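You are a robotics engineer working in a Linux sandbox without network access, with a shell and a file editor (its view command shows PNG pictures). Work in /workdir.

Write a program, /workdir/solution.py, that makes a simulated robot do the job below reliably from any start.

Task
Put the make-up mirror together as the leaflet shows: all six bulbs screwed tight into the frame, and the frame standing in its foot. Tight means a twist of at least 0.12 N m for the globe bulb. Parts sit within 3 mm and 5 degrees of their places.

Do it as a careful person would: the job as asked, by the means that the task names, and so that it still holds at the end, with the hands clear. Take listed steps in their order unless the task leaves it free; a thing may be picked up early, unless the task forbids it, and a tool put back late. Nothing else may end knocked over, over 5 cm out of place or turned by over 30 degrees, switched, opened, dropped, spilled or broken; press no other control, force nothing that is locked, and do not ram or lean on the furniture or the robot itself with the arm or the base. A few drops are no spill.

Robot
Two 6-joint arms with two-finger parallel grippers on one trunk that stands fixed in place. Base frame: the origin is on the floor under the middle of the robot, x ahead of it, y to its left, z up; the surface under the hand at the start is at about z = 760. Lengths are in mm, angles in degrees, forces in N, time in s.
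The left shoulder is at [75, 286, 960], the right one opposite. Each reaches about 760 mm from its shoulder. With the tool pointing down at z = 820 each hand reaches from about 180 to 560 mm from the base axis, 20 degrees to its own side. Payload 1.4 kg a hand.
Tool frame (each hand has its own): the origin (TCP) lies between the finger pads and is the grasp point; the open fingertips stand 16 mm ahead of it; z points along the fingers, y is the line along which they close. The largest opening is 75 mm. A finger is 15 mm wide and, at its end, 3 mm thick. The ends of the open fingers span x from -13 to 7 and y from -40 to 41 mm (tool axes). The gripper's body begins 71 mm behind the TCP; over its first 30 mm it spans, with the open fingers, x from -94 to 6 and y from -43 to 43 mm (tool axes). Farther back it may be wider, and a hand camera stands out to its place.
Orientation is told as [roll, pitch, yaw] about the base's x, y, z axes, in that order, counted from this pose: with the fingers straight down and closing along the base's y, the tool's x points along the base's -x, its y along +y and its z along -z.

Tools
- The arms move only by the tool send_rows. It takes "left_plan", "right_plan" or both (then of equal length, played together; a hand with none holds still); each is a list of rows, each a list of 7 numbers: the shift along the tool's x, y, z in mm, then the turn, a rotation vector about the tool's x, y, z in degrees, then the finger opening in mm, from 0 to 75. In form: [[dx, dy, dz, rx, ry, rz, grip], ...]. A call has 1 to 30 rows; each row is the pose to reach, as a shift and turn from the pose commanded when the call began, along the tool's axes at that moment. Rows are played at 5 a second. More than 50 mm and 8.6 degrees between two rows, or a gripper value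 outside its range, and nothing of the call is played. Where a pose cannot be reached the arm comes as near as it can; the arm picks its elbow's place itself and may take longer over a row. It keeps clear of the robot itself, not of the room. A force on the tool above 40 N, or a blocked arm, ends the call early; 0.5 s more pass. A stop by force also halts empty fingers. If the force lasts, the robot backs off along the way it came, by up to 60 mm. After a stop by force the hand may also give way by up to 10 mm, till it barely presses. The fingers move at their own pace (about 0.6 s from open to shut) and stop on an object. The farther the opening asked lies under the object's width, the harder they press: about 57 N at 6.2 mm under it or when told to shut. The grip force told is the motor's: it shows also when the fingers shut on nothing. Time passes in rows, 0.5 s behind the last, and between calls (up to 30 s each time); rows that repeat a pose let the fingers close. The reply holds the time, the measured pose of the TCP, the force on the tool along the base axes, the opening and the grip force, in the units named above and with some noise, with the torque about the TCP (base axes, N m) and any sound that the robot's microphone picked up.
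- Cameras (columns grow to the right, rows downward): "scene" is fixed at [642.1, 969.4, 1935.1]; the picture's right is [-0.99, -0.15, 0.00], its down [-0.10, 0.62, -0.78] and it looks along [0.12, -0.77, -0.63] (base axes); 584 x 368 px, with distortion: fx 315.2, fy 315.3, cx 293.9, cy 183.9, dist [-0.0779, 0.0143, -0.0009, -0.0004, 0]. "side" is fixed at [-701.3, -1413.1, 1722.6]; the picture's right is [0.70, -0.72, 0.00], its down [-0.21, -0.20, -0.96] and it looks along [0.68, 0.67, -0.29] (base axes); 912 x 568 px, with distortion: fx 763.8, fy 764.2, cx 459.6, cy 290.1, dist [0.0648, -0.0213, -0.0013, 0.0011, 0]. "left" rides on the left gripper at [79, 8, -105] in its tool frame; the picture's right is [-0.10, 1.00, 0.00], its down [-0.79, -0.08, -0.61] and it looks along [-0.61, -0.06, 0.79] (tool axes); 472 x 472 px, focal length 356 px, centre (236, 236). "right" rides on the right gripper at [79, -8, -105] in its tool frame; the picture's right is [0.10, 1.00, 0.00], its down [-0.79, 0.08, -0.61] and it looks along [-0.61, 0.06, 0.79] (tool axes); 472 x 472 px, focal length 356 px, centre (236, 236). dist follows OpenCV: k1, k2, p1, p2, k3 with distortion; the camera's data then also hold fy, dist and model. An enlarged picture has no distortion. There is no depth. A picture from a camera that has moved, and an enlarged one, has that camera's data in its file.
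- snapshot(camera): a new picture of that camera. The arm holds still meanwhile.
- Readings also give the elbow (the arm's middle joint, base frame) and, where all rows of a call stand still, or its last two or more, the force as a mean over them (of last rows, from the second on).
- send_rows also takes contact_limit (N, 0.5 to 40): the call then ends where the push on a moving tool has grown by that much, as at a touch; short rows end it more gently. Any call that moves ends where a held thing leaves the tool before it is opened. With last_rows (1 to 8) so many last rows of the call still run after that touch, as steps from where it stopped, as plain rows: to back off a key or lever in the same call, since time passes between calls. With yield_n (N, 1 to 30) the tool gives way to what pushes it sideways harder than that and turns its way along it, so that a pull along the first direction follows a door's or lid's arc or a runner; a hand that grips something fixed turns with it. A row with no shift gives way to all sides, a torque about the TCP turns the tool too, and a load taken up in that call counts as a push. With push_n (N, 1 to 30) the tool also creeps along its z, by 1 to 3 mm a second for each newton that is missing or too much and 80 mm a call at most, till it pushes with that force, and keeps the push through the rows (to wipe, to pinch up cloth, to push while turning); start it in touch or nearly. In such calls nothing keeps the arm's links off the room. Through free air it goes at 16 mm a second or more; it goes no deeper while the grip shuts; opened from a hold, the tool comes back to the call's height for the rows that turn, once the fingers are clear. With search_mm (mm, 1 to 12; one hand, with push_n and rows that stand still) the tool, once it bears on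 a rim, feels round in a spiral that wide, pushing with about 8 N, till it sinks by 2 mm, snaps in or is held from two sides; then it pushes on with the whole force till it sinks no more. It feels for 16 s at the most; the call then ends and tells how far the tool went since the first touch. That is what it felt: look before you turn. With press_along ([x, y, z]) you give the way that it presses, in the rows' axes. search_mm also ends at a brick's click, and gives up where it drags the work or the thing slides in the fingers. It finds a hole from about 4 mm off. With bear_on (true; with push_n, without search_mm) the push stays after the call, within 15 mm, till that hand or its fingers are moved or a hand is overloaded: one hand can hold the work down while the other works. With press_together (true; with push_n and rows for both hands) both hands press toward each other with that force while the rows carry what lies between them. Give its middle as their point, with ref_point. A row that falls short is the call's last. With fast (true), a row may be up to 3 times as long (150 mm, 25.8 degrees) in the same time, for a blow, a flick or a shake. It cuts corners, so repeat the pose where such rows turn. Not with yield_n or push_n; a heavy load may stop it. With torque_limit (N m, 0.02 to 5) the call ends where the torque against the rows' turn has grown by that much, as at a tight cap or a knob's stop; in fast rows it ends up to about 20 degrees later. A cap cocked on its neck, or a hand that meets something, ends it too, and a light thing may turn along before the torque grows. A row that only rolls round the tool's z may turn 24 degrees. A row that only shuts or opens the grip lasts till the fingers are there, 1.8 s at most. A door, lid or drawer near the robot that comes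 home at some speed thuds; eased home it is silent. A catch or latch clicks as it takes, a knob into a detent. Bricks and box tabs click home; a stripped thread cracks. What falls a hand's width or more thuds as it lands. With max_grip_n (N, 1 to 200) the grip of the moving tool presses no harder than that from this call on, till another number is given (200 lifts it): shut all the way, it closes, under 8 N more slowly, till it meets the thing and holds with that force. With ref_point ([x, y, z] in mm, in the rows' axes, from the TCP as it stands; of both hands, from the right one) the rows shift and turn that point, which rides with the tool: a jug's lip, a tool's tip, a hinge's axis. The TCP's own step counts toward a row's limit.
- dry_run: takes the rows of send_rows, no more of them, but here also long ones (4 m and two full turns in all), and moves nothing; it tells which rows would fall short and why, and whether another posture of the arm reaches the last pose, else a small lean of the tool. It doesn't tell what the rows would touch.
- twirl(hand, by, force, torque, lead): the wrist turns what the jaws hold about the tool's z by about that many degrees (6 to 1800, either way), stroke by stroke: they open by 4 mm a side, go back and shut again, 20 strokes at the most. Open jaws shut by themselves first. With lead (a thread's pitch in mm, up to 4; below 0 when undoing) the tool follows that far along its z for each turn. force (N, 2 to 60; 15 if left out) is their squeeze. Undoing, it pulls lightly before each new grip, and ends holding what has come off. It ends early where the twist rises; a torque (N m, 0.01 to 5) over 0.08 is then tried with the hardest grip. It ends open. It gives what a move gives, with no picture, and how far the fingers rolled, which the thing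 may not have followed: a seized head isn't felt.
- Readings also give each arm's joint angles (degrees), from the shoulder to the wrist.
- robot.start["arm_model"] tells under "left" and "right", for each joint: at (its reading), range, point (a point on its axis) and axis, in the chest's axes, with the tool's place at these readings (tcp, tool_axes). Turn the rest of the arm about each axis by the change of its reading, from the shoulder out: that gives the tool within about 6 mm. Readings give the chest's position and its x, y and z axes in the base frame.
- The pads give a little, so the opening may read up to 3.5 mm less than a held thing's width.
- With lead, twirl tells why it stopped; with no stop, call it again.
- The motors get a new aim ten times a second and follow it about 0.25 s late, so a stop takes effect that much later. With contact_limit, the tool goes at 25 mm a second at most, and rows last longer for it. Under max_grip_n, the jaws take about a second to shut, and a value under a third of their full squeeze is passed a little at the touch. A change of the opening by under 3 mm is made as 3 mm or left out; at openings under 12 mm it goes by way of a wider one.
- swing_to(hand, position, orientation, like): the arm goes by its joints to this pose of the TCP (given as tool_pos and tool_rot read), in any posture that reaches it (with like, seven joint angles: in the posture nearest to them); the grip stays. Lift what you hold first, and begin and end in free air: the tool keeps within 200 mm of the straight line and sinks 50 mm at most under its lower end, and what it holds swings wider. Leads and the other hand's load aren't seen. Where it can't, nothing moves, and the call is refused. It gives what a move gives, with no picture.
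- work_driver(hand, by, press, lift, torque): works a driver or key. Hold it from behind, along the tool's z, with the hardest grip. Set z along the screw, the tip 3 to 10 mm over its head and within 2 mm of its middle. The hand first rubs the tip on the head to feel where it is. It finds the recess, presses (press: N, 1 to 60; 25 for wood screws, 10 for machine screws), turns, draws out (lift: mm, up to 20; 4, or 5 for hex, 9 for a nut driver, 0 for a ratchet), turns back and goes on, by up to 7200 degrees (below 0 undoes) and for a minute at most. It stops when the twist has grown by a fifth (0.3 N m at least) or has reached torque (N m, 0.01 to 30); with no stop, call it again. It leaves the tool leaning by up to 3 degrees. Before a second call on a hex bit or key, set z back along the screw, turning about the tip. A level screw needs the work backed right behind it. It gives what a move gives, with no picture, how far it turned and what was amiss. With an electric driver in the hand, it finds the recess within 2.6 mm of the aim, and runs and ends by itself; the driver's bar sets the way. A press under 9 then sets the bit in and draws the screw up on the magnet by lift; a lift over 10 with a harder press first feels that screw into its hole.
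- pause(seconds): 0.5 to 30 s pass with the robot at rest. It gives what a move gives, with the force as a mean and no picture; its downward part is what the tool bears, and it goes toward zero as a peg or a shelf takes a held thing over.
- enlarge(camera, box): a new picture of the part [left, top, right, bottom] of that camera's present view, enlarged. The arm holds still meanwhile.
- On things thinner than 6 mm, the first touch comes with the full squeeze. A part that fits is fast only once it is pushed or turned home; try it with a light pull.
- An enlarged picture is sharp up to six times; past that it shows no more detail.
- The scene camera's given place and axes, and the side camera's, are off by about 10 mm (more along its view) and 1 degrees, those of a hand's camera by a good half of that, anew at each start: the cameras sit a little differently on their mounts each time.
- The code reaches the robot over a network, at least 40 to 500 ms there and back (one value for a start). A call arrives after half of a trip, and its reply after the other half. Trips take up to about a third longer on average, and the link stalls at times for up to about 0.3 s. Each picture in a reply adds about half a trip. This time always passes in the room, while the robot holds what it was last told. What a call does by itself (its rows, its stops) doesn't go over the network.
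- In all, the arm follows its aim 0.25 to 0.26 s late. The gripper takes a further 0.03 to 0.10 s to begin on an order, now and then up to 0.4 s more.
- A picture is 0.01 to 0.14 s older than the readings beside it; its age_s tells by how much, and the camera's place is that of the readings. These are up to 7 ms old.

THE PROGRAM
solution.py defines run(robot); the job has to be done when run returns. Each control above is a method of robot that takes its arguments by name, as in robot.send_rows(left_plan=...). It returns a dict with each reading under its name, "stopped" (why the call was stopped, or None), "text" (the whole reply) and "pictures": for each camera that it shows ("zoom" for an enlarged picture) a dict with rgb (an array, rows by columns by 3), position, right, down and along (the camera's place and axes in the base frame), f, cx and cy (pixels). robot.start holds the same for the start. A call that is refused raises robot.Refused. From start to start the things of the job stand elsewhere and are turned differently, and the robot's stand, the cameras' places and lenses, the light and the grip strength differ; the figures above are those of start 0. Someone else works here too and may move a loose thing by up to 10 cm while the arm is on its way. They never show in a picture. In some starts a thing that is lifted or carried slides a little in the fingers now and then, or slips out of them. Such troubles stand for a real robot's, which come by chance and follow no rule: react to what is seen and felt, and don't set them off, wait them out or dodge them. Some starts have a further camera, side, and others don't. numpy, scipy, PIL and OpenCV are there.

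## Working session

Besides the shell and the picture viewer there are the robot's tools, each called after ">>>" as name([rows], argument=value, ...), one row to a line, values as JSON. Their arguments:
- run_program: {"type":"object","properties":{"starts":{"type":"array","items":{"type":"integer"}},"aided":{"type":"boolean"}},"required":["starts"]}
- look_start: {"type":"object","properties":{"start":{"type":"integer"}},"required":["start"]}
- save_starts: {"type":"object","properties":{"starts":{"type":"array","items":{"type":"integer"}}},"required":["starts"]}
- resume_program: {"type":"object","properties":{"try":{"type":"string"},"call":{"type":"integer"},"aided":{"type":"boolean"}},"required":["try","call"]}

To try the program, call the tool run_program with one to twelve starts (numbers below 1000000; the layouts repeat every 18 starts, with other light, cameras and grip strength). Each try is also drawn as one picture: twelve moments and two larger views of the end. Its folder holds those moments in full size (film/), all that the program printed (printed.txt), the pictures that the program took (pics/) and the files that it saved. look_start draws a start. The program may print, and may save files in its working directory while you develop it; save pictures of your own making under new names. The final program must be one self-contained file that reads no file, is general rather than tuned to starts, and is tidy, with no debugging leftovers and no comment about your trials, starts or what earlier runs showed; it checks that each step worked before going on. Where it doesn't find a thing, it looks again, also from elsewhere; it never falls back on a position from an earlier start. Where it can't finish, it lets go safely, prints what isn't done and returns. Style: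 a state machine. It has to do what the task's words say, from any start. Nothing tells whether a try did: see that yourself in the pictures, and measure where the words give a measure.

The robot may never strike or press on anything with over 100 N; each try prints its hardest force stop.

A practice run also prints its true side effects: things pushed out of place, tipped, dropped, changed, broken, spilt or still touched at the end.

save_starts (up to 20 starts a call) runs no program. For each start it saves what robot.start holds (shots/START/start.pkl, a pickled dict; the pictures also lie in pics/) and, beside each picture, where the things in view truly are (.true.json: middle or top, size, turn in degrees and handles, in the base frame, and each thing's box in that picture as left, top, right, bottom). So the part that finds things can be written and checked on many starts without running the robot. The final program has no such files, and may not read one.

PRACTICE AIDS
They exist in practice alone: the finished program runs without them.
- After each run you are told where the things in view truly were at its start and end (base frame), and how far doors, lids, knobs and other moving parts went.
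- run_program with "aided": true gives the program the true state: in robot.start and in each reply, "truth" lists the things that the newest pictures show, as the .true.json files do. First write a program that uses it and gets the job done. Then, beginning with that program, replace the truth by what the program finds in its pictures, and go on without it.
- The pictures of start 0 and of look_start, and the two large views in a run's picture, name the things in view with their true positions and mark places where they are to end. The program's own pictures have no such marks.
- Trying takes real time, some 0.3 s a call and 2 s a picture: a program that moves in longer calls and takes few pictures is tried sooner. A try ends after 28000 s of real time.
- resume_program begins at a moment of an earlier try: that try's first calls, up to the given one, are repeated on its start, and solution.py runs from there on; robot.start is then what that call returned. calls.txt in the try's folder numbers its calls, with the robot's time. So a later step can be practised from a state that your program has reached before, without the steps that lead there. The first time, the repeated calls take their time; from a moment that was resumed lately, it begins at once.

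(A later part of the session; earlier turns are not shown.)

```bash
cd /workdir; cat dev/space.py dev/world.py dev/arm.py dev/bench.py
```

```text
# ---------------------------------------------------------------- clearance

FINGER = np.array([[-8, 0, 16], [5, 0, 17], [5, 3, 17], [6, 8, -11],
                   [6, 0, -71], [-94, 0, -71], [6, 32, -60], [-94, 8, -71.0]])


@lru_cache
def hand_balls(opening):
    """Balls (x, y, z, radius) that cover the gripper and its camera, in the tool's axes."""
    finger = np.vstack([np.linspace(FINGER[a], FINGER[b], n) for a, b, n in ((0, 5, 12), (2, 3, 4), (3, 6, 5), (0, 6, 6))])
    finger = np.column_stack([finger + [0, opening / 2, 0], np.full(len(finger), 2.0)])
    body = [[x, y, -86, 16] for x in (-80, -44, -8) for y in (-42, -14, 14, 42)]
    rest = [[-44, 0, -125, 38], [-44, 0, -166, 48], [20, 0, -108, 12], [50, 0, -110, 12], [85, 0, -113, 26]]
    return np.vstack([finger, finger * [1, -1, 1, 1], body, rest])


BULB_BALLS = np.array([[0, 0, 0, GLOBE], [0, 0, 17, NECK], [0, 0, 28, 7]])
FRAME_BALLS = np.array([[-4, y, z, 17] for y in range(-75, 76, 25) for z in range(-90, 91, 30)]
                       + [[0, y, z, 8] for y in (-18, 0, 18) for z in (-115, -130, -143)], float)


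def placed(T, balls):
    return np.column_stack([apply(T, balls[:, :3]), balls[:, 3]])


def limb_balls(hand, q):
    """Balls that cover the upper arm and forearm, in the base frame."""
    shoulder, elbow, wrist = (T[:3, 3] for T in links(hand, q)[1:4])
    centres = np.vstack([np.linspace(shoulder, elbow, 5), np.linspace(elbow, wrist, 6)])
    return np.column_stack([centres, np.full(len(centres), 45.0)])


class Box:
    def __init__(self, T, low, high):
        self.inverse, self.middle, self.half = inv(T), np.add(low, high) / 2, np.subtract(high, low) / 2

    def gap(self, balls):
        d = abs(apply(self.inverse, balls[:, :3]) - self.middle) - self.half
        return (np.linalg.norm(np.maximum(d, 0), axis=1) + np.minimum(d.max(1), 0) - balls[:, 3]).min()


class Balls:
    def __init__(self, balls, margin=0.0):
        self.balls = balls + [0, 0, 0, margin]

    def gap(self, balls):
        return (cdist(balls[:, :3], self.balls[:, :3]) - balls[:, 3:] - self.balls[:, 3]).min()


def shortest_route(nodes, passable):
    """The shortest chain from the first to the last of these joint readings whose links are passable."""
    cost = cdist(nodes * JOINT_WEIGHT, nodes * JOINT_WEIGHT) + 10
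    queue, reached = [(0.0, 0.0, [0])], set()
    while queue:
        _, spent, chain = heapq.heappop(queue)
        i = chain[-1]
        if i in reached or (i and not passable(nodes[chain[-2]], nodes[i])):
            continue
        if i == len(nodes) - 1:
            return nodes[chain[1:]]
        reached.add(i)
        for j in set(range(len(nodes))) - reached:
            heapq.heappush(queue, (spent + cost[i, j] + cost[j, -1], spent + cost[i, j], chain + [j]))
    return None


# ---------------------------------------------------------------- where things are

class World:
    """A Kalman filter over the errors of both arms' readings and the poses of the landmarks."""

    ARM_SPREAD = np.repeat([2.5, 2.5, 1.0, 8.0, 0.6, 0.8], 3)   # joints, shoulder turn and shift, tool turn and shift
    ARMS = {'left': slice(0, 18), 'right': slice(18, 36)}
    MARKS = {'foot': slice(36, 42), 'frame': slice(42, 48), 'tray': slice(48, 54)}

    def __init__(self):
        self.x = np.zeros(54)
        self.P = np.diag(np.concatenate([self.ARM_SPREAD, self.ARM_SPREAD, np.ones(18)]) ** 2)
        self.nominal = {}

    def _errors(self, hand, x):
        a = (self.x if x is None else x)[self.ARMS[hand]]
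        return a[:6], pose(p=SHOULDER[hand]) @ nudge(a[6:12]) @ pose(p=-SHOULDER[hand]), nudge(a[12:])

    def tool(self, hand, q, x=None):
        """The true pose of the tool at the joint readings q."""
        offsets, base, tip = self._errors(hand, x)
        return base @ links(hand, q + offsets)[-1] @ tip

    def readings(self, hand, T):
        """The joint readings at which the tool truly has the pose T, or None."""
        offsets, base, tip = self._errors(hand, None)
        q = joints(hand, inv(base) @ T @ inv(tip))
        return None if q is None else q - offsets

    def place(self, name, T, spread):
        """Starts a landmark anew at about this pose."""
        s = self.MARKS[name]
        self.nominal[name], self.x[s], self.P[s], self.P[:, s] = T, 0, 0, 0
        self.P[s, s] = np.diag(np.square(spread))

    def loosen(self, name, spread):
        """Allows that a landmark has moved by about so much."""
        s = self.MARKS[name]
        self.P[s, s] += np.diag(np.square(spread))

    def drift(self, hand, degrees):
        """Allows that an arm's errors have changed with its posture."""
        joint = np.r_[self.ARMS[hand]][:6]
        self.P[joint, joint] += degrees ** 2

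    def mark(self, name, x=None):
        return moved(self.nominal[name], (self.x if x is None else x)[self.MARKS[name]])

    def observe(self, hand, q, eye, name, fit, gate=6.0):
        """Takes in a landmark's pose as a hand camera saw it, unless it is more than gate
        standard deviations off; returns that distance."""
        def miss(x):
            return difference(fit.C, eye @ inv(self.tool(hand, q, x)) @ self.mark(name, x))

        lever = np.eye(6)
        lever[3:, :3] = np.radians(np.cross(np.eye(3), fit.C[:3, 3] - eye[:3, 3]).T)
        noise = 2 * fit.covariance + lever @ np.diag(np.repeat([0.12, 0.4], 3) ** 2) @ lever.T
        x = self.x
        for _ in range(3):
            r, H = miss(x), np.zeros((6, len(x)))
            for i in np.r_[self.ARMS[hand], self.MARKS[name]]:
                H[:, i] = (r - miss(x + 0.01 * np.eye(len(x))[i])) / 0.01
            r = r + H @ (x - self.x)
            weight = np.linalg.inv(H @ self.P @ H.T + noise)
            gain = self.P @ H.T @ weight
            x = self.x + gain @ r
        distance = float(np.sqrt(r @ weight @ r))
        if distance < gate:
            self.x, self.P = x, self.P - gain @ H @ self.P
            self.P = (self.P + self.P.T) / 2
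        return distance


# ---------------------------------------------------------------- the arms

FRICTION_LAG = np.array([0.2, 0.5, 0.33, 0.25, 0.25, 0.27])   # degrees by which a moving joint trails its aim
JOINT_PLAY = np.array([0.25, 0.2, 0.25, 0.45, 0.45, 0.5])    # a move this long takes up half of that
CAMERA_PLACE, CAMERA_PITCH = np.array([79.0, 0.0, -105.0]), 37.7
CLEARANCE = 20.0


class Trouble(Exception):
    """A step did not come off."""


class Link:
    """The robot's controls, and the newest readings."""

    def __init__(self, robot):
        self.robot, self.now = robot, dict(robot.start)

    def call(self, name, **arguments):
        try:
            reply = getattr(self.robot, name)(**arguments)
        except self.robot.Refused as refusal:
            raise Trouble(f'{name} was refused: {refusal}') from None
        self.now.update(reply)
        return reply


class Arm:
    """One arm with its hand camera. Poses are true ones: the errors of the readings and the
    joints' friction are made up for."""

    def __init__(self, link, world, hand):
        self.link, self.world, self.hand = link, world, hand
        self.grip = 75.0                     # the opening last commanded
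        self.load = np.zeros((0, 4))         # balls that cover what the hand holds
        self.eye = None                      # the tool's pose in the camera's axes
        self.forget_aim()

    def forget_aim(self):
        self.aim = self.goal = self.q        # the joint angles last commanded, and those meant
        self.sag = np.zeros(6)
        self.way = np.zeros(6)               # the way in which each joint was last driven

    def reading(self, name):
        return self.link.now[f'{self.hand}_{name}']

    @property
    def told(self):
        return pose(Rotation.from_euler('xyz', self.reading('tool_rot'), degrees=True).as_matrix() @ DOWN,
                    self.reading('tool_pos'))

    @property
    def q(self):
        q = joints(self.hand, self.told)
        return np.delete(self.reading('joint angles'), 2) if q is None else q

    @property
    def tool(self):
        return self.world.tool(self.hand, self.q)

    @property
    def camera(self):
        return self.tool @ inv(self.eye)

    @property
    def opening(self):
        return self.reading('opening')

    def azimuth_to(self, point):
        return bearing(point - SHOULDER[self.hand])[0]

    def margin(self, T):
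        return joint_margin(self.world.readings(self.hand, T))

    def solve(self, T):
        q = self.world.readings(self.hand, T)
        if joint_margin(q) < -1:
            raise Trouble(f'the {self.hand} hand cannot reach {T[:3, 3].round()}')
        return q

    def balls(self, q, opening=None):
        hand = np.vstack([hand_balls(round(self.opening if opening is None else opening)), self.load])
        return np.vstack([placed(self.world.tool(self.hand, q), hand), limb_balls(self.hand, q)])

    def gaps(self, q, solids, opening=None):
        balls = self.balls(q, opening)
        return np.array([solid.gap(balls) for solid in solids])

    def room(self, T, solids, opening=None, margin=5.0):
        """The least gap to the solids at the pose T; negative where the pose is out of easy reach."""
        q = self.world.readings(self.hand, T)
        return self.gaps(q, solids, opening).min() if joint_margin(q) > margin else -99.0

    def play(self, aims, grip=None, **options):
        """Commands these joint angles, a row each; raises Trouble where the arm is stopped."""
        self.grip = self.grip if grip is None else float(grip)
        for i in range(0, len(aims), 30):
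            origin = inv(links(self.hand, self.aim)[-1])
            steps = [origin @ links(self.hand, q)[-1] for q in aims[i:i + 30]]
            plan = [[*map(float, S[:3, 3]), *map(float, rotvec(S[:3, :3])), self.grip] for S in steps]
            reply = self.link.call('send_rows', **{f'{self.hand}_plan': plan}, **options)
            self.aim = aims[i:i + 30][-1]
            if reply['stopped']:
                self.forget_aim()
                raise Trouble(reply['stopped'])
            if 'short by' in reply['text']:
                self.relax()
                if len(aims) > 1:
                    raise Trouble(f'the {self.hand} arm fell short')

    def relax(self):
        """Makes the present pose the commanded one."""
        self.forget_aim()
        self.link.call('swing_to', hand=self.hand, position=self.reading('tool_pos'), orientation=self.reading('tool_rot'))

    def follow(self, path, hold=3, touching=False, **options):
        """Runs through these joint readings, each aim ahead by its joint's friction. In free air
        the arm's present sag is made up for; while touching, the sag found before stays."""
        if not touching:
            self.goal, self.sag = self.q, self.aim - self.q - self.way * FRICTION_LAG
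        aims = []
        for q in path:
            self.way = np.clip(self.way + (q - self.goal) / JOINT_PLAY, -1, 1)
            self.goal = q
            aims.append(q + self.sag + self.way * FRICTION_LAG)
        self.play(aims + aims[-1:] * hold, **options)

    def through(self, poses, step=30.0, turn=6.0, touching=False, **options):
        """Moves the TCP along straight lines through these poses."""
        corners = [self.world.tool(self.hand, self.goal if touching else self.q), *poses]
        path = [self.solve(T) for A, B in zip(corners, corners[1:]) for T in between(A, B, step, turn)]
        self.follow(path, touching=touching, **options)

    def line(self, T, step=30.0, turn=6.0, **options):
        self.through([T], step, turn, **options)

    def evenly(self, a, b, step, turn):
        """Joint readings from a to b, with all joints turning evenly."""
        poses = [links(self.hand, q)[-1] for q in np.linspace(a, b, 7)]
        d = np.array([difference(A, B) for A, B in zip(poses[1:], poses)])
        n = int(6.3 * max(np.linalg.norm(d[:, 3:], axis=1).max() / step, np.linalg.norm(d[:, :3], axis=1).max() / turn)) + 1
        return list(np.linspace(a, b, n + 1)[1:])

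    def travel(self, T, solids, step=32.0, turn=6.5):
        """Moves to the pose T by a way that keeps clear of the solids."""
        a, b = self.q, self.solve(T)
        need = np.minimum(CLEARANCE, np.minimum(self.gaps(a, solids), self.gaps(b, solids)) - 3)

        def clear(q):
            return (self.gaps(q, solids) >= need).all()

        def passable(p, q):
            return all(map(clear, self.evenly(p, q, 14, 5)))

        route = [b]
        if not passable(a, b):
            ends = [links(self.hand, q)[-1] for q in np.linspace(a, b, 5)]
            asides = product(ends, (0, -60, -140), (0, 60, 140, 240))
            stops = [joints(self.hand, shifted(E, (back, 0, up))) for E, back, up in asides if back or up]
            route = shortest_route(np.array([a, *[q for q in stops if joint_margin(q) > 4 and clear(q)], b]), passable)
            if route is None:
                raise Trouble(f'the {self.hand} arm finds no free way')
        self.follow([q for p, r in zip([a, *route], route) for q in self.evenly(p, r, step, turn)])
        self.world.drift(self.hand, 0.15)

    def settle(self, T, point=(0, 0, 0), within=0.8, tries=5):
        """Corrects until a point of the tool is where the pose T puts it."""
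        for _ in range(tries):
            if (np.linalg.norm(apply(T, point) - apply(self.tool, point)) < within
                    and np.linalg.norm(difference(T, self.tool)[:3]) < 1.5):
                return
            self.follow(list(self.q + np.outer((0.25, 0.5, 0.7), self.solve(T) - self.q)), hold=2)

    def shut(self, force):
        self.play([self.aim], 0, max_grip_n=force)

    def open(self, opening):
        self.play([self.aim], opening)
        self.load = np.zeros((0, 4))
        self.relax()

    def viewpoints(self, target, azimuth, elevation, distance):
        """Tool poses from which the camera shows the target clear of the fingers, those that are
        nearest to the wished line of sight first."""
        level = np.cos(np.radians(elevation))
        changes = sorted(product(range(-60, 61, 10), range(-32, 33, 8), (1, 1.15, 0.85, 1.35), range(-50, 51, 25)),
                         key=lambda c: (c[0] * (0.2 + level)) ** 2 + c[1] ** 2 + (90 * c[2] - 90) ** 2 + (0.4 * c[3]) ** 2)
        for turn, rise, stretch, spin in changes:
            sight = heading(azimuth + turn, elevation + rise)
            R = rot(sight, spin) @ tilted(azimuth + turn, 90 + elevation + rise - CAMERA_PITCH + 19.5)
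            yield pose(R, target - sight * distance * stretch - R @ CAMERA_PLACE)

    def view(self):
        view = View(self.link.call('snapshot', camera=self.hand)['pictures'][self.hand])
        if self.eye is None:
            self.eye = fit_fingers(view, self.opening, inv(view.told) @ self.told).C
        self.hide_hand(view, self.eye)
        return view

    def zoom(self, view, point, size):
        """An enlarged picture of a square, size mm wide, round a point that the view shows."""
        P = apply(inv(self.camera), point)
        half = int(np.clip(view.f * size / P[2] / 2, 40, 200))
        middle = np.clip(view.project(P), half, view.size - half).astype(int)
        box = [int(edge) for edge in (*(middle - half), *(middle + half))]
        enlarged = View(self.link.call('enlarge', camera=self.hand, box=box)['pictures']['zoom'])
        self.hide_hand(enlarged, self.eye)
        return enlarged

    def hide_hand(self, view, C, sides=(1, -1)):
        """Marks where this hand, at the pose C in a camera's axes, covers that camera's picture."""
        for side in sides:
            finger = (FINGER + [0, self.opening / 2, 0]) * [1, side, 1]
            view.hide(apply(C, finger[:6]))
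            view.hide(apply(C, finger[[0, 3, 4, 5, 6, 7]]))
        view.hide(apply(C, [[x, y, z] for x in (-94, 4) for y in (-70, 70) for z in (-62, -75)]))


# ---------------------------------------------------------------- looking at the table

LYING = np.column_stack([-Z, X, -Y])          # the frame on its back, its tongue to the left
TRAY_TOP = 18.0
TRAY_HOLES = [np.array([x, y, TRAY_TOP]) for x in (35.0, -35.0) for y in (65.0, 0.0, -65.0)]
RESTING = {'tray': pose(p=(0, 0, BOARD_Z)), 'foot': pose(p=(0, 0, BOARD_Z)), 'frame': pose(LYING, (0, 0, 812))}
ON_THE_BOARD = [0.2, 0.2, 10, 60, 60, 0.5]    # how far a thing's turn and shift are open when it lies flat
ANYHOW = [8, 8, 10, 60, 60, 15]


class Bench:
    """What is known of the things on the table, and the ways of looking at them."""

    def __init__(self, robot):
        self.link, self.world = Link(robot), World()
        self.left, self.right = Arm(self.link, self.world, 'left'), Arm(self.link, self.world, 'right')
        self.loose = []          # poses of the bulbs that lie about
        self.fitted = set()      # the sockets that hold a bulb

    def other(self, arm):
        return self.right if arm is self.left else self.left

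    def mark(self, name):
        return self.world.mark(name)

    @property
    def board(self):
        return self.mark('tray') @ pose(p=(0, -230, 0))

    def furniture(self):
        if 'tray' not in self.world.nominal:
            return [Box(pose(), (150, -2000, 0), (2000, 2000, 840)), Box(pose(), (490, -2000, 0), (2000, 2000, 1030))]
        board = self.board
        return [Box(board, (-175, -2000, -700), (2000, 2000, TABLE_Z - BOARD_Z)),
                Box(board, (-125, -400, -9), (125, 400, 0)),
                Box(board, (-95, -370, 0), (95, -150, 35)),                                  # the frame's rests
                Box(board @ pose(rot(Y, 17), (128, 0, -9)), (0, -212, 0), (250, 212, 285)),  # the leaflet
                Box(self.mark('tray'), (-64, -95, 0), (64, 95, TRAY_TOP))]

    def mirror(self):
        """The foot and, unless a hand holds it, the frame with its bulbs."""
        solids = []
        if 'foot' in self.world.nominal:
            solids.append(Box(self.mark('foot'), (-45, -70, 0), (45, 70, FOOT_HEIGHT)))
        if 'frame' in self.world.nominal:
            F = self.mark('frame')
            solids += [Box(F, (FACE_X, -90, -105), (8, 90, 105)), Box(F, (-6, -25, TONGUE_END), (6, 25, 0)),
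                       Balls(placed(F, np.array([[*socket + 7 * X, 13] for socket in SOCKETS])))]
            solids += [Balls(placed(F @ bulb_pose(SOCKETS[k] - 24 * X, X), BULB_BALLS)) for k in self.fitted]
        return solids

    def solids(self, arm=None):
        """All that the arm has to keep clear of."""
        solids = self.furniture() + self.mirror() + [Balls(placed(B, BULB_BALLS)) for B in self.loose]
        if arm:
            solids += [Balls(self.other(arm).balls(self.other(arm).q), 36), Box(pose(), (-200, -200, 0), (70, 200, 2000))]
        return solids

    def travel(self, arm, T, **options):
        arm.travel(T, self.solids(arm), **options)

    def park(self, arm):
        """Takes the arm up and out to its own side."""
        side = 1 if arm is self.left else -1
        T = pose(tilted(0, 25), (330, 390 * side, 1030))
        if np.linalg.norm(arm.tool[:3, 3] - T[:3, 3]) > 40:
            self.travel(arm, T)

    def look_at(self, arm, target, distance, azimuth=None, elevation=-70, shunned=(), blockers=()):
        """Turns the arm's camera on the target and takes a picture."""
        solids = self.solids(arm) + list(shunned)
        azimuth = arm.azimuth_to(target) if azimuth is None else azimuth
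        for T in arm.viewpoints(target, azimuth, elevation, distance):
            sight = np.column_stack([np.linspace(target, apply(T, CAMERA_PLACE), 30)[3:], np.full(27, 5.0)])
            if arm.room(T, solids) > CLEARANCE + 5 and all(blocker.gap(sight) > 0 for blocker in blockers):
                self.travel(arm, T)
                return arm.view()
        raise Trouble(f'the {arm.hand} camera gets no view of {target.round()}')

    def recognise(self, arm, view, name, T, reach, yaws):
        """The fit of a landmark that the view shows somewhere round the pose T, or None."""
        C = inv(arm.camera) @ spot(view, arm.camera, MODELS[name], T, reach, yaws)
        fit = locate(view, MODELS[name], C, pixels=12)
        return fit if fit.share > 0.5 and fit.count > 0.3 * len(MODELS[name].front) else None

    def discover(self, arm, name, places):
        """Looks at these places in turn until a landmark that lies on the table shows."""
        for place in places:
            T = shifted(RESTING[name], (*place[:2], 0))
            view = self.look_at(arm, T[:3, 3], 430, 0.4 * arm.azimuth_to(T[:3, 3]), -62)
            fit = self.recognise(arm, view, name, T, 220, range(-24, 25, 6))
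            if fit:
                seen = arm.camera @ fit.C
                if name not in self.world.nominal:
                    turn = rot(Z, rotvec(seen[:3, :3] @ T[:3, :3].T)[2])
                    self.world.place(name, pose(turn @ T[:3, :3], (*seen[:2, 3], T[2, 3])), ANYHOW if name == 'frame' else ON_THE_BOARD)
                self.world.observe(arm.hand, arm.q, arm.eye, name, fit, gate=9)
                return
        raise Trouble(f'the {name} is not to be seen')
```

```bash
cd /workdir/dev; cat dbg.py lib.py res.sh sh.sh e13.py t7.py; echo ------; cat xl.py
```

```text
# ======== debugging layer (not part of the final program)
import pickle, time
np.set_printoptions(precision=2,suppress=True,linewidth=200)
LOG=[]
_call=Link.call
def _logcall(s,name,**kw):
    r=_call(s,name,**kw)
    e={k:v for k,v in s.now.items() if k not in('pictures','arm_model')}; e.update(call=name,kw=kw); LOG.append(e)
    extra=[l for l in r['text'].split('\n') if not l.startswith(('time_s','left_','right_','chest','left joints','right joints','truth','head pan'))]
    if r['stopped'] or (extra and name not in('snapshot','enlarge')): print('  #',len(LOG),name,'STOP' if r['stopped'] else '',' | '.join(extra)[:300])
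    return r
Link.call=_logcall
CAMS={}
_view=Arm.view
def _logview(a):
    v=_view(a); CAMS[len(LOG)]=dict(hand=a.hand,camera=a.camera,eye=a.eye,opening=a.opening,q=a.q); return v
Arm.view=_logview
_observe=World.observe
def _logobs(w,hand,q,eye,name,fit,gate=6.0):
    before=difference(w.tool(hand,q)@inv(eye)@fit.C,w.mark(name))
    d=_observe(w,hand,q,eye,name,fit,gate)
    if VERBOSE or d>4: print(f'  obs #{len(LOG)} {hand} {name} share {fit.share:.2f} n {fit.count} d {d:.1f}{" REJECTED" if d>=gate else ""} off',before,'res',difference(w.tool(hand,q)@inv(eye)@fit.C,w.mark(name))[3:])
    return d
World.observe=_logobs
VERBOSE=False
def show(a,tag='',T=None):
    print(f"{tag} #{len(LOG)} t={a.link.now['time_s']} {a.hand}",a.tool[:3,3],'' if T is None else difference(a.tool,T),'lag',a.aim-a.q,'F',a.reading('ft_force'),'M',a.reading('moment'),'open',a.opening,a.reading('grasp_force'))
def truth(b,tag='',key='pink'):
    print(tag,[(t['name'][-5:],t['centre'],t['yaw'],t['tilt']) for t in b.link.now.get('truth',[]) if key in t['name'] or ('bulb' in t['name'] and t['centre'][2]>830)])
def _plain(o): return {k:v for k,v in vars(o).items() if not isinstance(v,(Link,World,Arm,Bench)) and not callable(v)}
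def keep(b,tag,**k):
    d=dict(bench=_plain(b),world=_plain(b.world),left=_plain(b.left),right=_plain(b.right),**k)
    pickle.dump(d,open(f'state_{tag}.pkl','wb')); print('KEEP',tag,'call',len(LOG)+globals().get('BASE',0))
def restore(b,d):
    for k,o in(('bench',b),('world',b.world),('left',b.left),('right',b.right)): vars(o).update(d[k])
def dump():
    pickle.dump(LOG,open('log.pkl','wb')); pickle.dump(CAMS,open('cams.pkl','wb'))
import json,glob,pickle,time,sys
for f in('kin','vis','bulb','space','world','arm','bench'): exec(open(f'/workdir/dev/{f}.py').read())
import os
if os.path.exists('/workdir/dev/job.py'): exec(open('/workdir/dev/plan.py').read()); exec(open('/workdir/dev/job.py').read())
np.set_printoptions(precision=2,suppress=True,linewidth=200)
def rundir(r):
    r=str(r); return glob.glob(f'/workdir/runs/{int(r.split("_")[0]):03d}_start{r.split("_")[1] if "_" in r else "*"}')[0]
def load(f):
    d=json.load(open(f[:-4]+'.json')); d['rgb']=cv2.imread(f)[:,:,::-1]; return View(d)
def logof(r): return pickle.load(open(rundir(r)+'/log.pkl','rb'))
def pics(r):
    d=rundir(r); L=logof(r)
    f=sorted([x for x in glob.glob(d+'/pics/*.png') if '/000_' not in x],key=lambda x:int(x.split('/')[-1].split('_')[0]))
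    S=[(i+1,e) for i,e in enumerate(L) if e['call'] in('snapshot','enlarge')]
    return {i:(x,e) for x,(i,e) in zip(f[-len(S):],S)}
def cams(r): return pickle.load(open(rundir(r)+'/cams.pkl','rb'))
def draw(v,M,C,k=2,im=None):
    if im is None: im=cv2.resize(v.rgb.astype(np.uint8)[:,:,::-1],None,fx=k,fy=k,interpolation=cv2.INTER_CUBIC)
    _,uv,n=image_edges(v,M,C); off,ok=find_edges(v,M,uv,n,2); ok&=abs(off)<1.2
    for p,o,s in zip(uv,ok,v.shows(uv)): cv2.circle(im,tuple(np.clip((p*k+(k-1)/2)*8,-1e5,1e5).astype(int)),10,(0,255,0) if o else (0,0,255) if s else (255,0,0),-1,cv2.LINE_AA,3)
    return im
def drawb(v,cam,T,k=2,im=None): return draw(v,bulb_outline(apply(inv(T),cam[:3,3])),inv(cam)@T,k,im)
from sheet import sheet
def tile(ims,cols,size=None,f='/workdir/tmp/a.png'):
    size=size or ims[0].shape[1]; ims=[cv2.resize(i,(size,size*i.shape[0]//i.shape[1]),interpolation=cv2.INTER_AREA) for i in ims]
    ims+=[ims[0]*0]*(-len(ims)%cols); cv2.imwrite(f,np.vstack([np.hstack(ims[i:i+cols]) for i in range(0,len(ims),cols)]))
class FakeRobot:
    def __init__(s,e): s.start=e
def bench(r,tag='end',at=-1):
    b=Bench(FakeRobot(logof(r)[at])); d=pickle.load(open(rundir(r)+f'/state_{tag}.pkl','rb'))
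    for k,o in(('bench',b),('world',b.world),('left',b.left),('right',b.right)): vars(o).update(d[k])
    b.saved=d; return b
def sight(r,i,P=None,C=None):
    P=P or pics(r); C=C or cams(r); c=C[max(k for k in C if k<=i)]; v=load(P[i][0])
    for side in (1,-1):
        finger=(FINGER+[0,c['opening']/2,0])*[1,side,1]; v.hide(apply(c['eye'],finger[:6])); v.hide(apply(c['eye'],finger[[0,3,4,5,6,7]]))
    v.hide(apply(c['eye'],[[x,y,z] for x in(-94,4) for y in(-70,70) for z in(-62,-75)]))
    return v,c['camera']
#!/bin/bash
cd /workdir/dev; python3 - "$@" <<'P'
import sys,glob,base64
d=glob.glob(f'/workdir/runs/{int(sys.argv[1].split("_")[0]):03d}_start{sys.argv[1].split("_")[1] if "_" in sys.argv[1] else "*"}')[0]
open('st.py','w').write('import base64,pickle\nSTATE=pickle.loads(base64.b64decode(%r))\n'%base64.b64encode(open(f'{d}/state_{sys.argv[2]}.pkl','rb').read()))
P
#!/bin/bash
# sh.sh RUN COLS SIZE python-slice-or-list   (indices into the run's own pictures, start pictures left out)
cd /workdir/dev; python3 - "$@" <<'P'
import sys,glob,numpy as np
from sheet import sheet
d=glob.glob(f'/workdir/runs/{int(sys.argv[1].split("_")[0]):03d}_start{sys.argv[1].split("_")[1] if "_" in sys.argv[1] else "*"}')[0]
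f=sorted([x for x in glob.glob(d+'/pics/*.png') if '/000_' not in x],key=lambda x:int(x.split('/')[-1].split('_')[0]))
if len(sys.argv)>5: f=[x for x in f if sys.argv[5] in x.split('/')[-1]]
print(len(f),'pics')
sheet(list(eval('np.array(f)[np.r_['+sys.argv[4]+']]').tolist()),'/workdir/tmp/a.png',int(sys.argv[2]),int(sys.argv[3]))
P
def run(robot):
    b=Bench(robot); L,R=b.left,b.right
    try:
        for a in(L,R): a.view(); b.park(a)
        b.discover(L,'tray',[(465,210),(380,300),(560,120),(560,300),(380,120)])
        b.discover(L,'tray',[b.mark('tray')[:3,3]])
        b.discover(L,'foot',[apply(b.board,(60,0,0))])
        for p in [(x,y,17) for x,ys in((-80,(-30,150,330)),(60,(330,150,-30))) for y in ys]:
            p=apply(b.board,p); b.look_at(L,p,310,0.4*L.azimuth_to(p),-72)
        b.park(L)
        b.discover(R,'foot',[b.mark('foot')[:3,3]])
        b.discover(R,'frame',[apply(b.board,(0,-250,0))])
    finally: keep(b,'end'); dump()
from lib import *
runs=[f'21_{s}' for s in(0,10,17)]+[f'22_{s}' for s in(1,2,3,4,5,6,7,8,9,11,12,15)]
for r in runs:
    P=pics(r); C=cams(r); b=bench(r); L=logof(r)
    T={tuple(t['centre']):t for e in L for t in e['truth'] if 'bulb' in t['name']}
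    ft=[t for e in L for t in e['truth'] if 'foot' in t['name']][0]['centre']
    fix=pose(None,(ft[0],ft[1],769))@inv(b.mark('foot'))
    def allowed(p):
        x,y,_=apply(inv(b.board),p).T
        return (x>-185)&(x<np.where(abs(y)<225,125,230))&(abs(y)<520)
    got={k:[] for k in T}; false=[]; t0=time.time()
    for i in(12,14,16,18,20,22):
        v,cam=sight(r,i,P,C)
        for p,s in find_globes(v,cam,790,allowed):
            q=apply(fix,p); k=min(T,key=lambda k:np.linalg.norm(q[:2]-k[:2]))
            if np.linalg.norm(q[:2]-k[:2])<22: got[k].append(f'{s:.2f}/{p[2]:.0f}')
            else: false.append((i,apply(inv(b.board),p).round().astype(int).tolist(),round(float(s),2)))
    print(r,f'{time.time()-t0:.1f}s',' | '.join(' '.join(g) for g in got.values()),'FALSE',false)
------
# experiment helpers
import pickle
np.set_printoptions(precision=2,suppress=True,linewidth=200)
LYING=np.column_stack([-Z,X,-Y])
MODELS={'foot':FOOT,'frame':FRAME,'tray':TRAY}
class LogLink(Link):
    def __init__(s,r): super().__init__(r); s.log=[]
    def call(s,name,**kw):
        r=super().call(name,**kw)
        e={k:v for k,v in s.now.items() if k not in('pictures','arm_model')}; e.update(call=name,kw=kw); s.log.append(e)
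        extra=[l for l in r['text'].split('\n') if not l.startswith(('time_s','left_','right_','chest','left joints','right joints','truth'))]
        if r['stopped'] or (extra and name not in('snapshot','enlarge')): print('  #',len(s.log),name,'STOP' if r['stopped'] else '',r['stopped'],' | '.join(extra)[:400])
        return r
def down(p,yaw=0,tilt=0): return pose(rot(Z,yaw)@rot(Y,-tilt)@DOWN,p)
def aimat(arm,target,dist,yaw,tilt,row=110,mar=4):
    while tilt<80:
        R=rot(Z,yaw)@rot(Y,-tilt)@DOWN
        a=np.radians(37.7)+np.arctan((row-236)/356)
        p=np.array(target)-R@(np.array([79,0,-105])+dist*np.array([-np.sin(a),0,np.cos(a)]))
        if arm.margin(pose(R,p))>mar: return pose(R,p)
        tilt+=3
class G:
    def __init__(s,robot):
        s.link=LogLink(robot); s.w=World(); s.L=Arm(s.link,s.w,'left'); s.R=Arm(s.link,s.w,'right'); s.r=robot
    def mark(s,a,name,v=None,gate=99):
        v=v or a.view(); f=locate(v,MODELS[name],inv(a.camera)@s.w.mark(name))
        d=s.w.observe(a.hand,a.q,a.eye,name,f,gate)
        print(f'  mark #{len(s.link.log)} {a.hand} {name} share {f.share:.2f} n {f.count} dist {d:.1f} res',difference(a.camera@f.C,s.w.mark(name)))
        return f
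    def show(s,a,tag='',T=None):
        print(f"{tag} #{len(s.link.log)} t={s.link.now['time_s']} {a.hand}",a.tool[:3,3],'' if T is None else difference(a.tool,T),'lag',a.aim-a.q,'F',a.reading('ft_force'),'M',a.reading('moment'),'open',a.opening,a.reading('grasp_force'))
    def solids(s,a,frame=None):
        O=s.w.nominal['foot']; o=s.R if a is s.L else s.L
        out=[Box(O,(-230,-900,-100),(900,900,0)),Box(O@pose(rot(Y,15),(68,0,-9)),(0,-215,0),(200,215,290)),Box(s.w.mark('foot'),(-45,-70,0),(45,70,32)),Balls(o.balls())]
        if frame is not None: out+=[Box(frame,(-21,-90,-105),(8,90,105)),Box(frame,(-6,-25,-150),(6,25,0))]
        return out
    def swing(s,a,T,frame=None,**kw):
        S=s.solids(a,frame); gp=[min(a.gap(q,[x]) for q in np.linspace(a.q,a.solve(T),15)) for x in S]
        if min(gp)<10: print('  GAP',a.hand,np.array(gp))
        if min(gp)<0: raise Trouble('collision')
        return a.swing(T,**kw)
    def things(s,n): return [t for t in s.link.now['truth'] if n in t['name']]
    def zoom(s,c,p,size):
        k=s.r.start['pictures'].get(c) or s.link.call('snapshot',camera=c)['pictures'][c]
        d=np.array(p)-k['position']; z=d@k['along']
        u=k['cx']+k['f']*(d@k['right'])/z; v=k['cy']+k['f']*(d@k['down'])/z; r=k['f']*size/z/2
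        return s.link.call('enlarge',camera=c,box=[int(b) for b in(u-r*1.58,v-r,u+r*1.58,v+r)])
    def state(s,**k):
        return dict(x=s.w.x,P=s.w.P,nominal=s.w.nominal,**{a.hand:dict(aim=a.aim,goal=a.goal,sag=a.sag,way=a.way,grip=a.grip,eye=a.eye) for a in(s.L,s.R)},**k)
    def keep(s,tag,**k):
        pickle.dump(s.state(**k),open(f'state_{tag}.pkl','wb')); print('KEEP',tag,'call',len(s.link.log))
    def restore(s,d):
        s.w.x,s.w.P,s.w.nominal=d['x'],d['P'],d['nominal']
        for a in(s.L,s.R): vars(a).update(d[a.hand])
def run(robot):
    g=G(robot)
    try: main(g)
    finally: pickle.dump(g.link.log,open('log.pkl','wb')); g.keep('end')
def enl(g,a,v,p,half):
    uv=np.clip(v.project(apply(inv(a.camera),p)),half,472-half)
    return View(g.link.call('enlarge',camera=a.hand,box=[int(x) for x in(*(uv-half),*(uv+half))])['pictures']['zoom'])
def azel(T): a=T[:3,2]; return np.degrees([np.arctan2(a[1],a[0]),np.arcsin(a[2])])
def dirn(az,el): return rot(Z,az)@rot(Y,-el)@X
def tr(g,tag,key='pink',cam='side'):
    if cam: g.link.call('snapshot',camera=cam)
    print(tag,[(t['name'][-5:],t['centre'],t['yaw'],t['tilt']) for t in g.link.now['truth'] if key in t['name'] or ('bulb' in t['name'] and t['centre'][2]>830)])
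HELD=np.array([-3,0,5.])
def holdpose(F,sock,out,alpha,roll):
    R=F[:3,:3]@rot(X,roll)@rot(Y,alpha-90)@DOWN
    return pose(R,apply(F,sock-[out,0,0])-R@HELD)
def hidefinger(v,C,opening,sides):
    for side in sides:
        finger=(FINGER+[0,opening/2,0])*[1,side,1]; v.hide(apply(C,finger[:6])); v.hide(apply(C,finger[[0,3,4,5,6,7]]))
def seebulb(g,sock,HB,left=True,tag=''):
    L,R,w=g.L,g.R,g.w; F=w.mark('frame')
    v=R.view(); z=enl(g,R,v,apply(F,sock-[18,0,0]),55)
    for u in(v,z): hidefinger(u,inv(R.camera)@L.tool,L.opening,[1 if (inv(L.tool)@R.camera)[1,3]>0 else -1])
    f=refine([v],FRAME,inv(R.camera)@F); f=refine([v,z],FRAME,f.C,(4,3,2,2))
    S=[(z,inv(f.C))]
    B0=inv(F)@L.tool@HB
    if left:
        u=L.view(); fl=refine([u],FRAME,inv(L.camera)@F,spread=(.7,3)); S.append((u,inv(fl.C)))
    B,s1,s2=fit_bulb(S,B0,(20,12,8,5,3,2),(10,5,5,5))
    print(tag,'bulb',B[:3,3]-sock,'tip',apply(B,(0,0,34))-sock,azel(B),f'{s1:.2f} {s2:.2f} frame',difference(R.camera@f.C,F))
    return B,R.camera@f.C
```

```bash
cd /workdir/dev; for f in e3 e4 e8 e9 e10 e11 e12; do echo "#### $f"; cat $f.py; done
```

```text
#### e3
def main(g):
    L,R,w=g.L,g.R,g.w
    fr=np.array(g.things('frame')[0]['centre']); B=fr+[0,238,0]
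    sp=[.2,.2,.3,1,1,.5]
    w.place('frame',pose(LYING,(fr[0],fr[1]-22.5,812)),sp); w.place('foot',pose(None,(B[0]+60,B[1],769)),sp)
    L.view();R.view()
    F=w.mark('frame')[:3,3]; O=w.mark('foot')[:3,3]+[0,0,20]
    for yaw,tilt in((30,10),(0,30),(-50,10)):
        g.swing(R,aimat(R,F,290,yaw,tilt,130)); g.mark(R,'frame')
    g.swing(R,aimat(R,O,300,50,30)); g.mark(R,'foot')
    g.swing(R,aimat(R,F,290,-50,10,130)); g.mark(R,'frame')
    for yaw,tilt in((-60,35),(-20,30),(-50,10),(-70,45)):
        g.swing(L,aimat(L,O,300,yaw,tilt)); g.mark(L,'foot')
    g.swing(L,aimat(L,O+[0,0,30],360,-55,45,row=110)); g.mark(L,'foot')
    GR=pose(rot(Y,-70)@DOWN,(0,0,0)); GR[:3,3]=np.array([-10.3,-68,0])-GR[:3,:3]@[-1.5,0,15.5]
    T=w.mark('frame')@GR
    R.grip=45.
    R.swing(moved(T,[0,0,0,0,0,70])); g.mark(R,'frame')
    T=w.mark('frame')@GR
    R.line(moved(T,[0,0,0,0,0,20]),step=15); g.mark(R,'frame'); T=w.mark('frame')@GR
    R.line(T,step=6); R.settle(T,within=1,tries=2); g.show(R,'down',T)
    g.keep('atcollar')
    R.set_grip(0); g.show(R,'shut',T)
    f=locate(R.view(),FRAME,inv(R.camera)@w.mark('frame')); H=inv(R.eye)@f.C; print('inhand',f.share,f.count,difference(inv(H),GR))
    R.line(moved(T,[0,0,0,0,0,55]),step=15)
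    M=pose(rot(Y,-50)@LYING,(0,0,0)); M[:3,3]=np.array([B[0]-20,B[1]-250,945])-M[:3,:3]@[-15,-68,0]
    R.swing(M@GR,step=20,turn=4)
    S=pose(None,(B[0]+45,B[1]-150,985))
    R.swing(S@GR,step=20,turn=4); g.show(R,'stand',S@GR)
    S=w.mark('foot')@pose(None,(0,0,32+150+15))
    R.line(moved(S,[0,0,0,0,0,10])@inv(H),step=20); R.line(S@inv(H),step=5); R.settle(S@inv(H),within=1,tries=2); g.show(R,'over',S@inv(H))
    g.keep('over',H=H)
    for i in range(3):
        v=L.view(); g.mark(L,'foot',v)
        f=locate(v,FRAME,inv(L.camera)@R.tool@H); o=locate(v,FOOT,inv(L.camera)@w.mark('foot'))
        print('seen',f.share,f.count,o.share,difference(inv(o.C)@f.C@pose(None,(0,0,-150)),pose(None,(0,0,32))),'believed',difference(inv(w.mark('foot'))@R.tool@H@pose(None,(0,0,-150)),pose(None,(0,0,32))))
        uv=v.project(apply(o.C,(0,0,45))); g.link.call('enlarge',camera='left',box=[int(x) for x in(*(uv-90),*(uv+90))])
        if i<2: g.swing(L,aimat(L,O+[0,0,30],360,(-40,-80)[i],45,row=110),R.tool@H)
    g.zoom('side',S[:3,3],450)
    g.keep('seen',H=H)
#### e4
def main(g):
    L,R,w=g.L,g.R,g.w
    g.restore(STATE); H=STATE['H']
    TIP=pose(None,(0,-25,-150))
    def see(update=True):
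        nonlocal H
        v=L.view(); z=enl(g,L,v,w.mark('foot')[:3,3]+[0,0,45],90)
        f=locate(v,FRAME,inv(L.camera)@R.tool@H); o=locate(v,FOOT,inv(L.camera)@w.mark('foot'))
        f2=refine([v,z],FRAME,f.C,(4,3,2,2)); o2=refine([v,z],FOOT,o.C,(4,3,2,2))
        print('seen',f'{f.share:.2f} {o.share:.2f}',difference(inv(o2.C)@f2.C@TIP,pose(None,(0,-25,32))))
        if update: H=inv(R.tool)@w.mark('foot')@inv(o2.C)@f2.C
    def at(x,y,h,tilt): return w.mark('foot')@pose(rot(X,tilt),(x,y-25,32+h))@inv(TIP)@inv(H)
    for h in(8,4):
        see(); R.line(at(0,5,h,6),step=4,turn=2); R.settle(at(0,5,h,6),apply(H@TIP,(0,0,0)),tries=3)
    see()
    g.keep('hover',H=H)
    def go(*pts,tag=''):
        P=[]; last=w.tool('right',R.goal)
        for p in pts: P+=between(last,at(*p),2,1); last=at(*p)
        R.follow([R.solve(T) for T in P],touching=True); g.show(R,tag,last); see(False)
    go((0,5,-9,6),tag='down')
    go((4,5,-9,6),(-4,5,-9,6),(7,5,-9,6),(-7,5,-9,6),(0,5,-9,6),tag='sweep')
    go((0,-4,-9,6),tag='side')
    go((0,-4,-12,0),(0,0,-15,0),tag='level')
    go((0,0,-30,0),tag='down')
    go((0,0,-42,0),tag='down')
    g.keep('in',H=H)
    g.zoom('side',w.mark('foot')[:3,3]+[0,0,100],400)
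#### e8
def main(g):
    L,R,w=g.L,g.R,g.w
    g.restore(STATE); F=w.mark('frame')
    w.loosen('tray',[.2,.2,.2,5,5,0]); w.P[9:12,9:12]+=np.eye(3)*25
    g.swing(L,aimat(L,(415,165,787),300,10,20),F); g.mark(L,'tray')
    Bp=bulb_pose((409,318,786),dirn(47,-21))
    def grasp(Bp):
        az,el=azel(Bp); Rm=rot(Z,az)@rot(Y,-42)@DOWN
        return pose(Rm,Bp[:3,3]-Rm@HELD)
    L.grip=55.
    g.swing(L,aimat(L,Bp[:3,3],200,0,5),F); S=[(L.view(),L.camera)]; Bp,s1,s2=fit_bulb(S,Bp,(14,8,5,3,2)); print(Bp[:3,3],azel(Bp),s1,s2)
    g.swing(L,grasp(Bp)@pose(None,(0,0,-50)),F); S+=[(L.view(),L.camera)]; Bp,s1,s2=fit_bulb(S,Bp); print(Bp[:3,3],azel(Bp),s1,s2)
    T=grasp(Bp); L.line(T@pose(None,(0,0,-12)),step=10); L.line(T,step=4); L.settle(T,within=1,tries=3); g.show(L,'at',T)
    def inhand(HB):
        v=L.view(); HB,s1,s2=fit_bulb([(v,inv(L.eye))],HB,spread=(.1,9,9,9)); print('inhand',HB[:3,3],s1,L.opening); return HB
    HB=inhand(inv(L.tool)@Bp)
    L.set_grip(0,max_grip_n=12); g.show(L,'shut',T); HB=inhand(HB)
    L.line(moved(T,[0,0,0,0,0,60]),step=15); HB=inhand(HB); print('axis',HB[:3,2])
    sock=SOCKETS[0]; alpha=np.degrees(np.arctan2(-HB[0,2],HB[2,2]))
    g.swing(L,down([320,200,950],0,50),F)
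    g.swing(L,holdpose(F,sock,110,alpha,-30),F); g.mark(L,'frame')
    g.swing(R,aimat(R,apply(F,sock-[20,0,0]),330,62,45,row=110),F); g.mark(R,'frame')
    F=w.mark('frame'); L.line(holdpose(F,sock,44,alpha,-30),step=15); g.mark(L,'frame'); F=w.mark('frame'); L.settle(holdpose(F,sock,44,alpha,-30))
    HB=inhand(HB); v=R.view(); z=enl(g,R,v,apply(F,sock),50)
    print('believed',(inv(F)@L.tool@HB)[:3,2:].T-[[0,0,0],sock])
    tr(g,'',cam=None)
    g.keep('before',HB=HB,alpha=alpha)
#### e9
def main(g):
    L,R,w=g.L,g.R,g.w
    g.restore(STATE); F=w.mark('frame'); HB=STATE['HB']; sock=SOCKETS[0]
    B,_=seebulb(g,sock,HB); HB=inv(L.tool)@F@B; print('HB',HB[:3,2:].T)
    def at(out,roll,dy=0,dz=0):
        Bm=F@pose(rot(X,roll),sock+[-out,dy,dz])
        z=HB[:3,2]; y=unit(Y-z*z[1])
        return Bm@inv(pose(np.column_stack([z,y,np.cross(z,y)]),HB[:3,3]))
    tip=apply(HB,(0,0,34))
    L.line(at(38,-45),step=5,turn=4); L.settle(at(38,-45),tip,.6)
    B,_=seebulb(g,sock,HB); HB=inv(L.tool)@F@B
    L.settle(at(37,-45),tip,.6)
    B,_=seebulb(g,sock,HB)
    g.keep('hover',HB=HB)
    for out in(33,30,27):
        L.line(at(out,-45),step=1.5,touching=True); g.show(L,f'out{out}',at(out,-45)); seebulb(g,sock,HB); tr(g,'',cam=None)
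    g.keep('pushed',HB=HB)
    for r0 in(-45,-5):
        L.follow([L.solve(at(27,r)) for r in np.linspace(r0,r0+40,11)[1:]],touching=True); g.show(L,'turn',at(27,r0+40)); seebulb(g,sock,HB,False); tr(g,'',cam=None)
    g.keep('turned',HB=HB)
    L.set_grip(44); seebulb(g,sock,HB,False); tr(g,'',cam=None)
#### e10
def main(g):
    L,R,w=g.L,g.R,g.w
    g.restore(STATE); F=w.mark('frame'); sock=SOCKETS[0]; HB=STATE['HB']
    g.swing(R,aimat(R,apply(F,sock-[20,0,0]),420,70,45,row=110),F); g.mark(R,'frame',gate=0)
    def at(out,roll,dy=0,dz=0):
        Bm=F@pose(rot(X,roll),sock+[-out,dy,dz])
        z=HB[:3,2]; y=unit(Y-z*z[1])
        return Bm@inv(pose(np.column_stack([z,y,np.cross(z,y)]),HB[:3,3]))
    for r in range(-80,81,10): print(r,round(L.margin(at(27,r))),round(L.gap(L.solve(at(27,r)),[Balls(R.balls())])) if L.margin(at(27,r))>0 else None,end='; ')
    print()
    def globe():
        v=L.view(); B,s1,_=fit_bulb([(v,inv(L.eye))],HB,spread=(.1,9,9,9)); return B[:3,3]
    out=27.
    for k in range(12):
        L.follow([L.solve(at(out,r)) for r in np.linspace(-45,40,15)[1:]],touching=True); g.show(L,f'turn{k}',at(out,40))
        L.set_grip(44)
        v=R.view(); z=enl(g,R,v,apply(F,sock-[18,0,0]),45); tr(g,'',cam=None)
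        p=globe(); b=apply(inv(F)@L.tool,p)-sock; print('  globe in hand',p,'in frame',b)
        L.follow([L.solve(at(-b[0],r,b[1],b[2])) for r in np.linspace(40,-45,13)[1:]])
        p=globe(); b=apply(inv(F)@L.tool,p)-sock; print('  globe in hand',p,'in frame',b)
        out=-b[0]; L.settle(at(out,-45,b[1],b[2]),HB[:3,3],.8,2)
        L.set_grip(0,max_grip_n=12); g.show(L,'shut',at(out,-45))
        out-=1
#### e11
def main(g):
    L,R,w=g.L,g.R,g.w
    g.restore(STATE); F=w.mark('frame'); sock=SOCKETS[0]; HB=STATE['HB']
    for a in (L,R):
        q=a.q; r=g.link.call('swing_to',hand=a.hand,position=a.reading('tool_pos'),orientation=a.reading('tool_rot')); a.aim=q; a.goal=q; a.way=a.way*0; g.show(a,'sync')
    L.grip=44.
    def at(p,roll,alpha=28):
        Rm=F[:3,:3]@rot(X,roll)@rot(Y,alpha-90)@DOWN
        return pose(Rm,p-Rm@HELD)
    def globe():
        v=L.view(); B,s1,_=fit_bulb([(v,inv(L.eye))],HB,spread=(.1,9,9,9)); return apply(L.tool,B[:3,3])
    def frame(tag):
        v=R.view(); f=refine([v],FRAME,inv(R.camera)@F); o=refine([v],FOOT,inv(R.camera)@w.mark('foot'))
        print('   ',tag,'frame',difference(R.camera@f.C,F),f'{f.share:.2f} foot',difference(R.camera@o.C,w.mark('foot')),f'{o.share:.2f}')
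    p=globe()
    frame('rest')
    for grip in (0,4,4,6,6,0,8,8,12,12,0,20):
        L.line(at(p,-50),turn=6.5); p=globe(); L.settle(at(p,-50),HELD,.8,2)
        if grip: L.set_grip(0,max_grip_n=grip)
        print('GRIP',grip,L.opening,L.reading('grasp_force'))
        for r0 in (-50,-30,-10):
            L.follow([L.solve(at(p,r)) for r in np.linspace(r0,r0+20,5)[1:]],touching=True,hold=2); g.show(L,f'  r{r0+20}',at(p,r0+20))
        frame('end')
        L.set_grip(44); g.show(L,'  open',at(p,10))
    tr(g,'',cam=None)
#### e12
def main(g):
    L,R,w=g.L,g.R,g.w
    g.restore(STATE); F=w.mark('frame'); HB=STATE['HB']; sock=SOCKETS[5]
    r0,r1=-65,5
    def at(out,roll,d=(0,0,0)):
        Bm=F@pose(rot(X,roll),sock+[-out,0,0]+d)
        z=HB[:3,2]; y=unit(Y-z*z[1])
        return Bm@inv(pose(np.column_stack([z,y,np.cross(z,y)]),HB[:3,3]))
    L.line(holdpose(F,SOCKETS[0],110,28,-30))
    g.swing(R,aimat(R,apply(F,sock-[20,0,0]),330,75,70,row=110),F); g.mark(R,'frame')
    g.swing(L,at(110,r1),F)
    for r in(r1,r0):
        w.P[:6,:6]+=np.eye(6)*.04
        L.line(at(48,r),step=15); g.mark(L,'frame'); g.mark(R,'frame'); F=w.mark('frame')
        B,_=seebulb(g,sock,HB); HB=inv(L.tool)@F@B; print('HB',HB[:3,2],HB[:3,3])
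    tip=apply(HB,(0,0,34))
    for out in(39,38):
        L.line(at(out,r0),step=4,turn=4); L.settle(at(out,r0),tip,.6)
        B,_=seebulb(g,sock,HB); HB=inv(L.tool)@F@B
    L.settle(at(37,r0),tip,.6); g.keep('hover',HB=HB)
    def see(tag,T):
        g.show(L,tag,T)
        v=R.view(); z=enl(g,R,v,apply(F,sock-[18,0,0]),55); f=refine([v],FRAME,inv(R.camera)@F)
        print('     frame',difference(R.camera@f.C,F),'socket',apply(inv(F)@R.camera@f.C,sock)-sock); tr(g,'    ',cam=None)
    for out in(31,27,23,20,18):
        L.line(at(out,r0),step=1.5,touching=True); see(f'out{out}',at(out,r0))
    g.keep('pushed',HB=HB)
    L.follow([L.solve(at(18,r)) for r in np.linspace(r0,r1,15)[1:]],touching=True); see('turn',at(18,r1))
    g.keep('turned',HB=HB)
    for out in(29,35,30):
        L.line(at(out,r1),step=1.5,touching=True); see(f'out{out}',at(out,r1))
    L.set_grip(44); see('open',at(30,r1))
```

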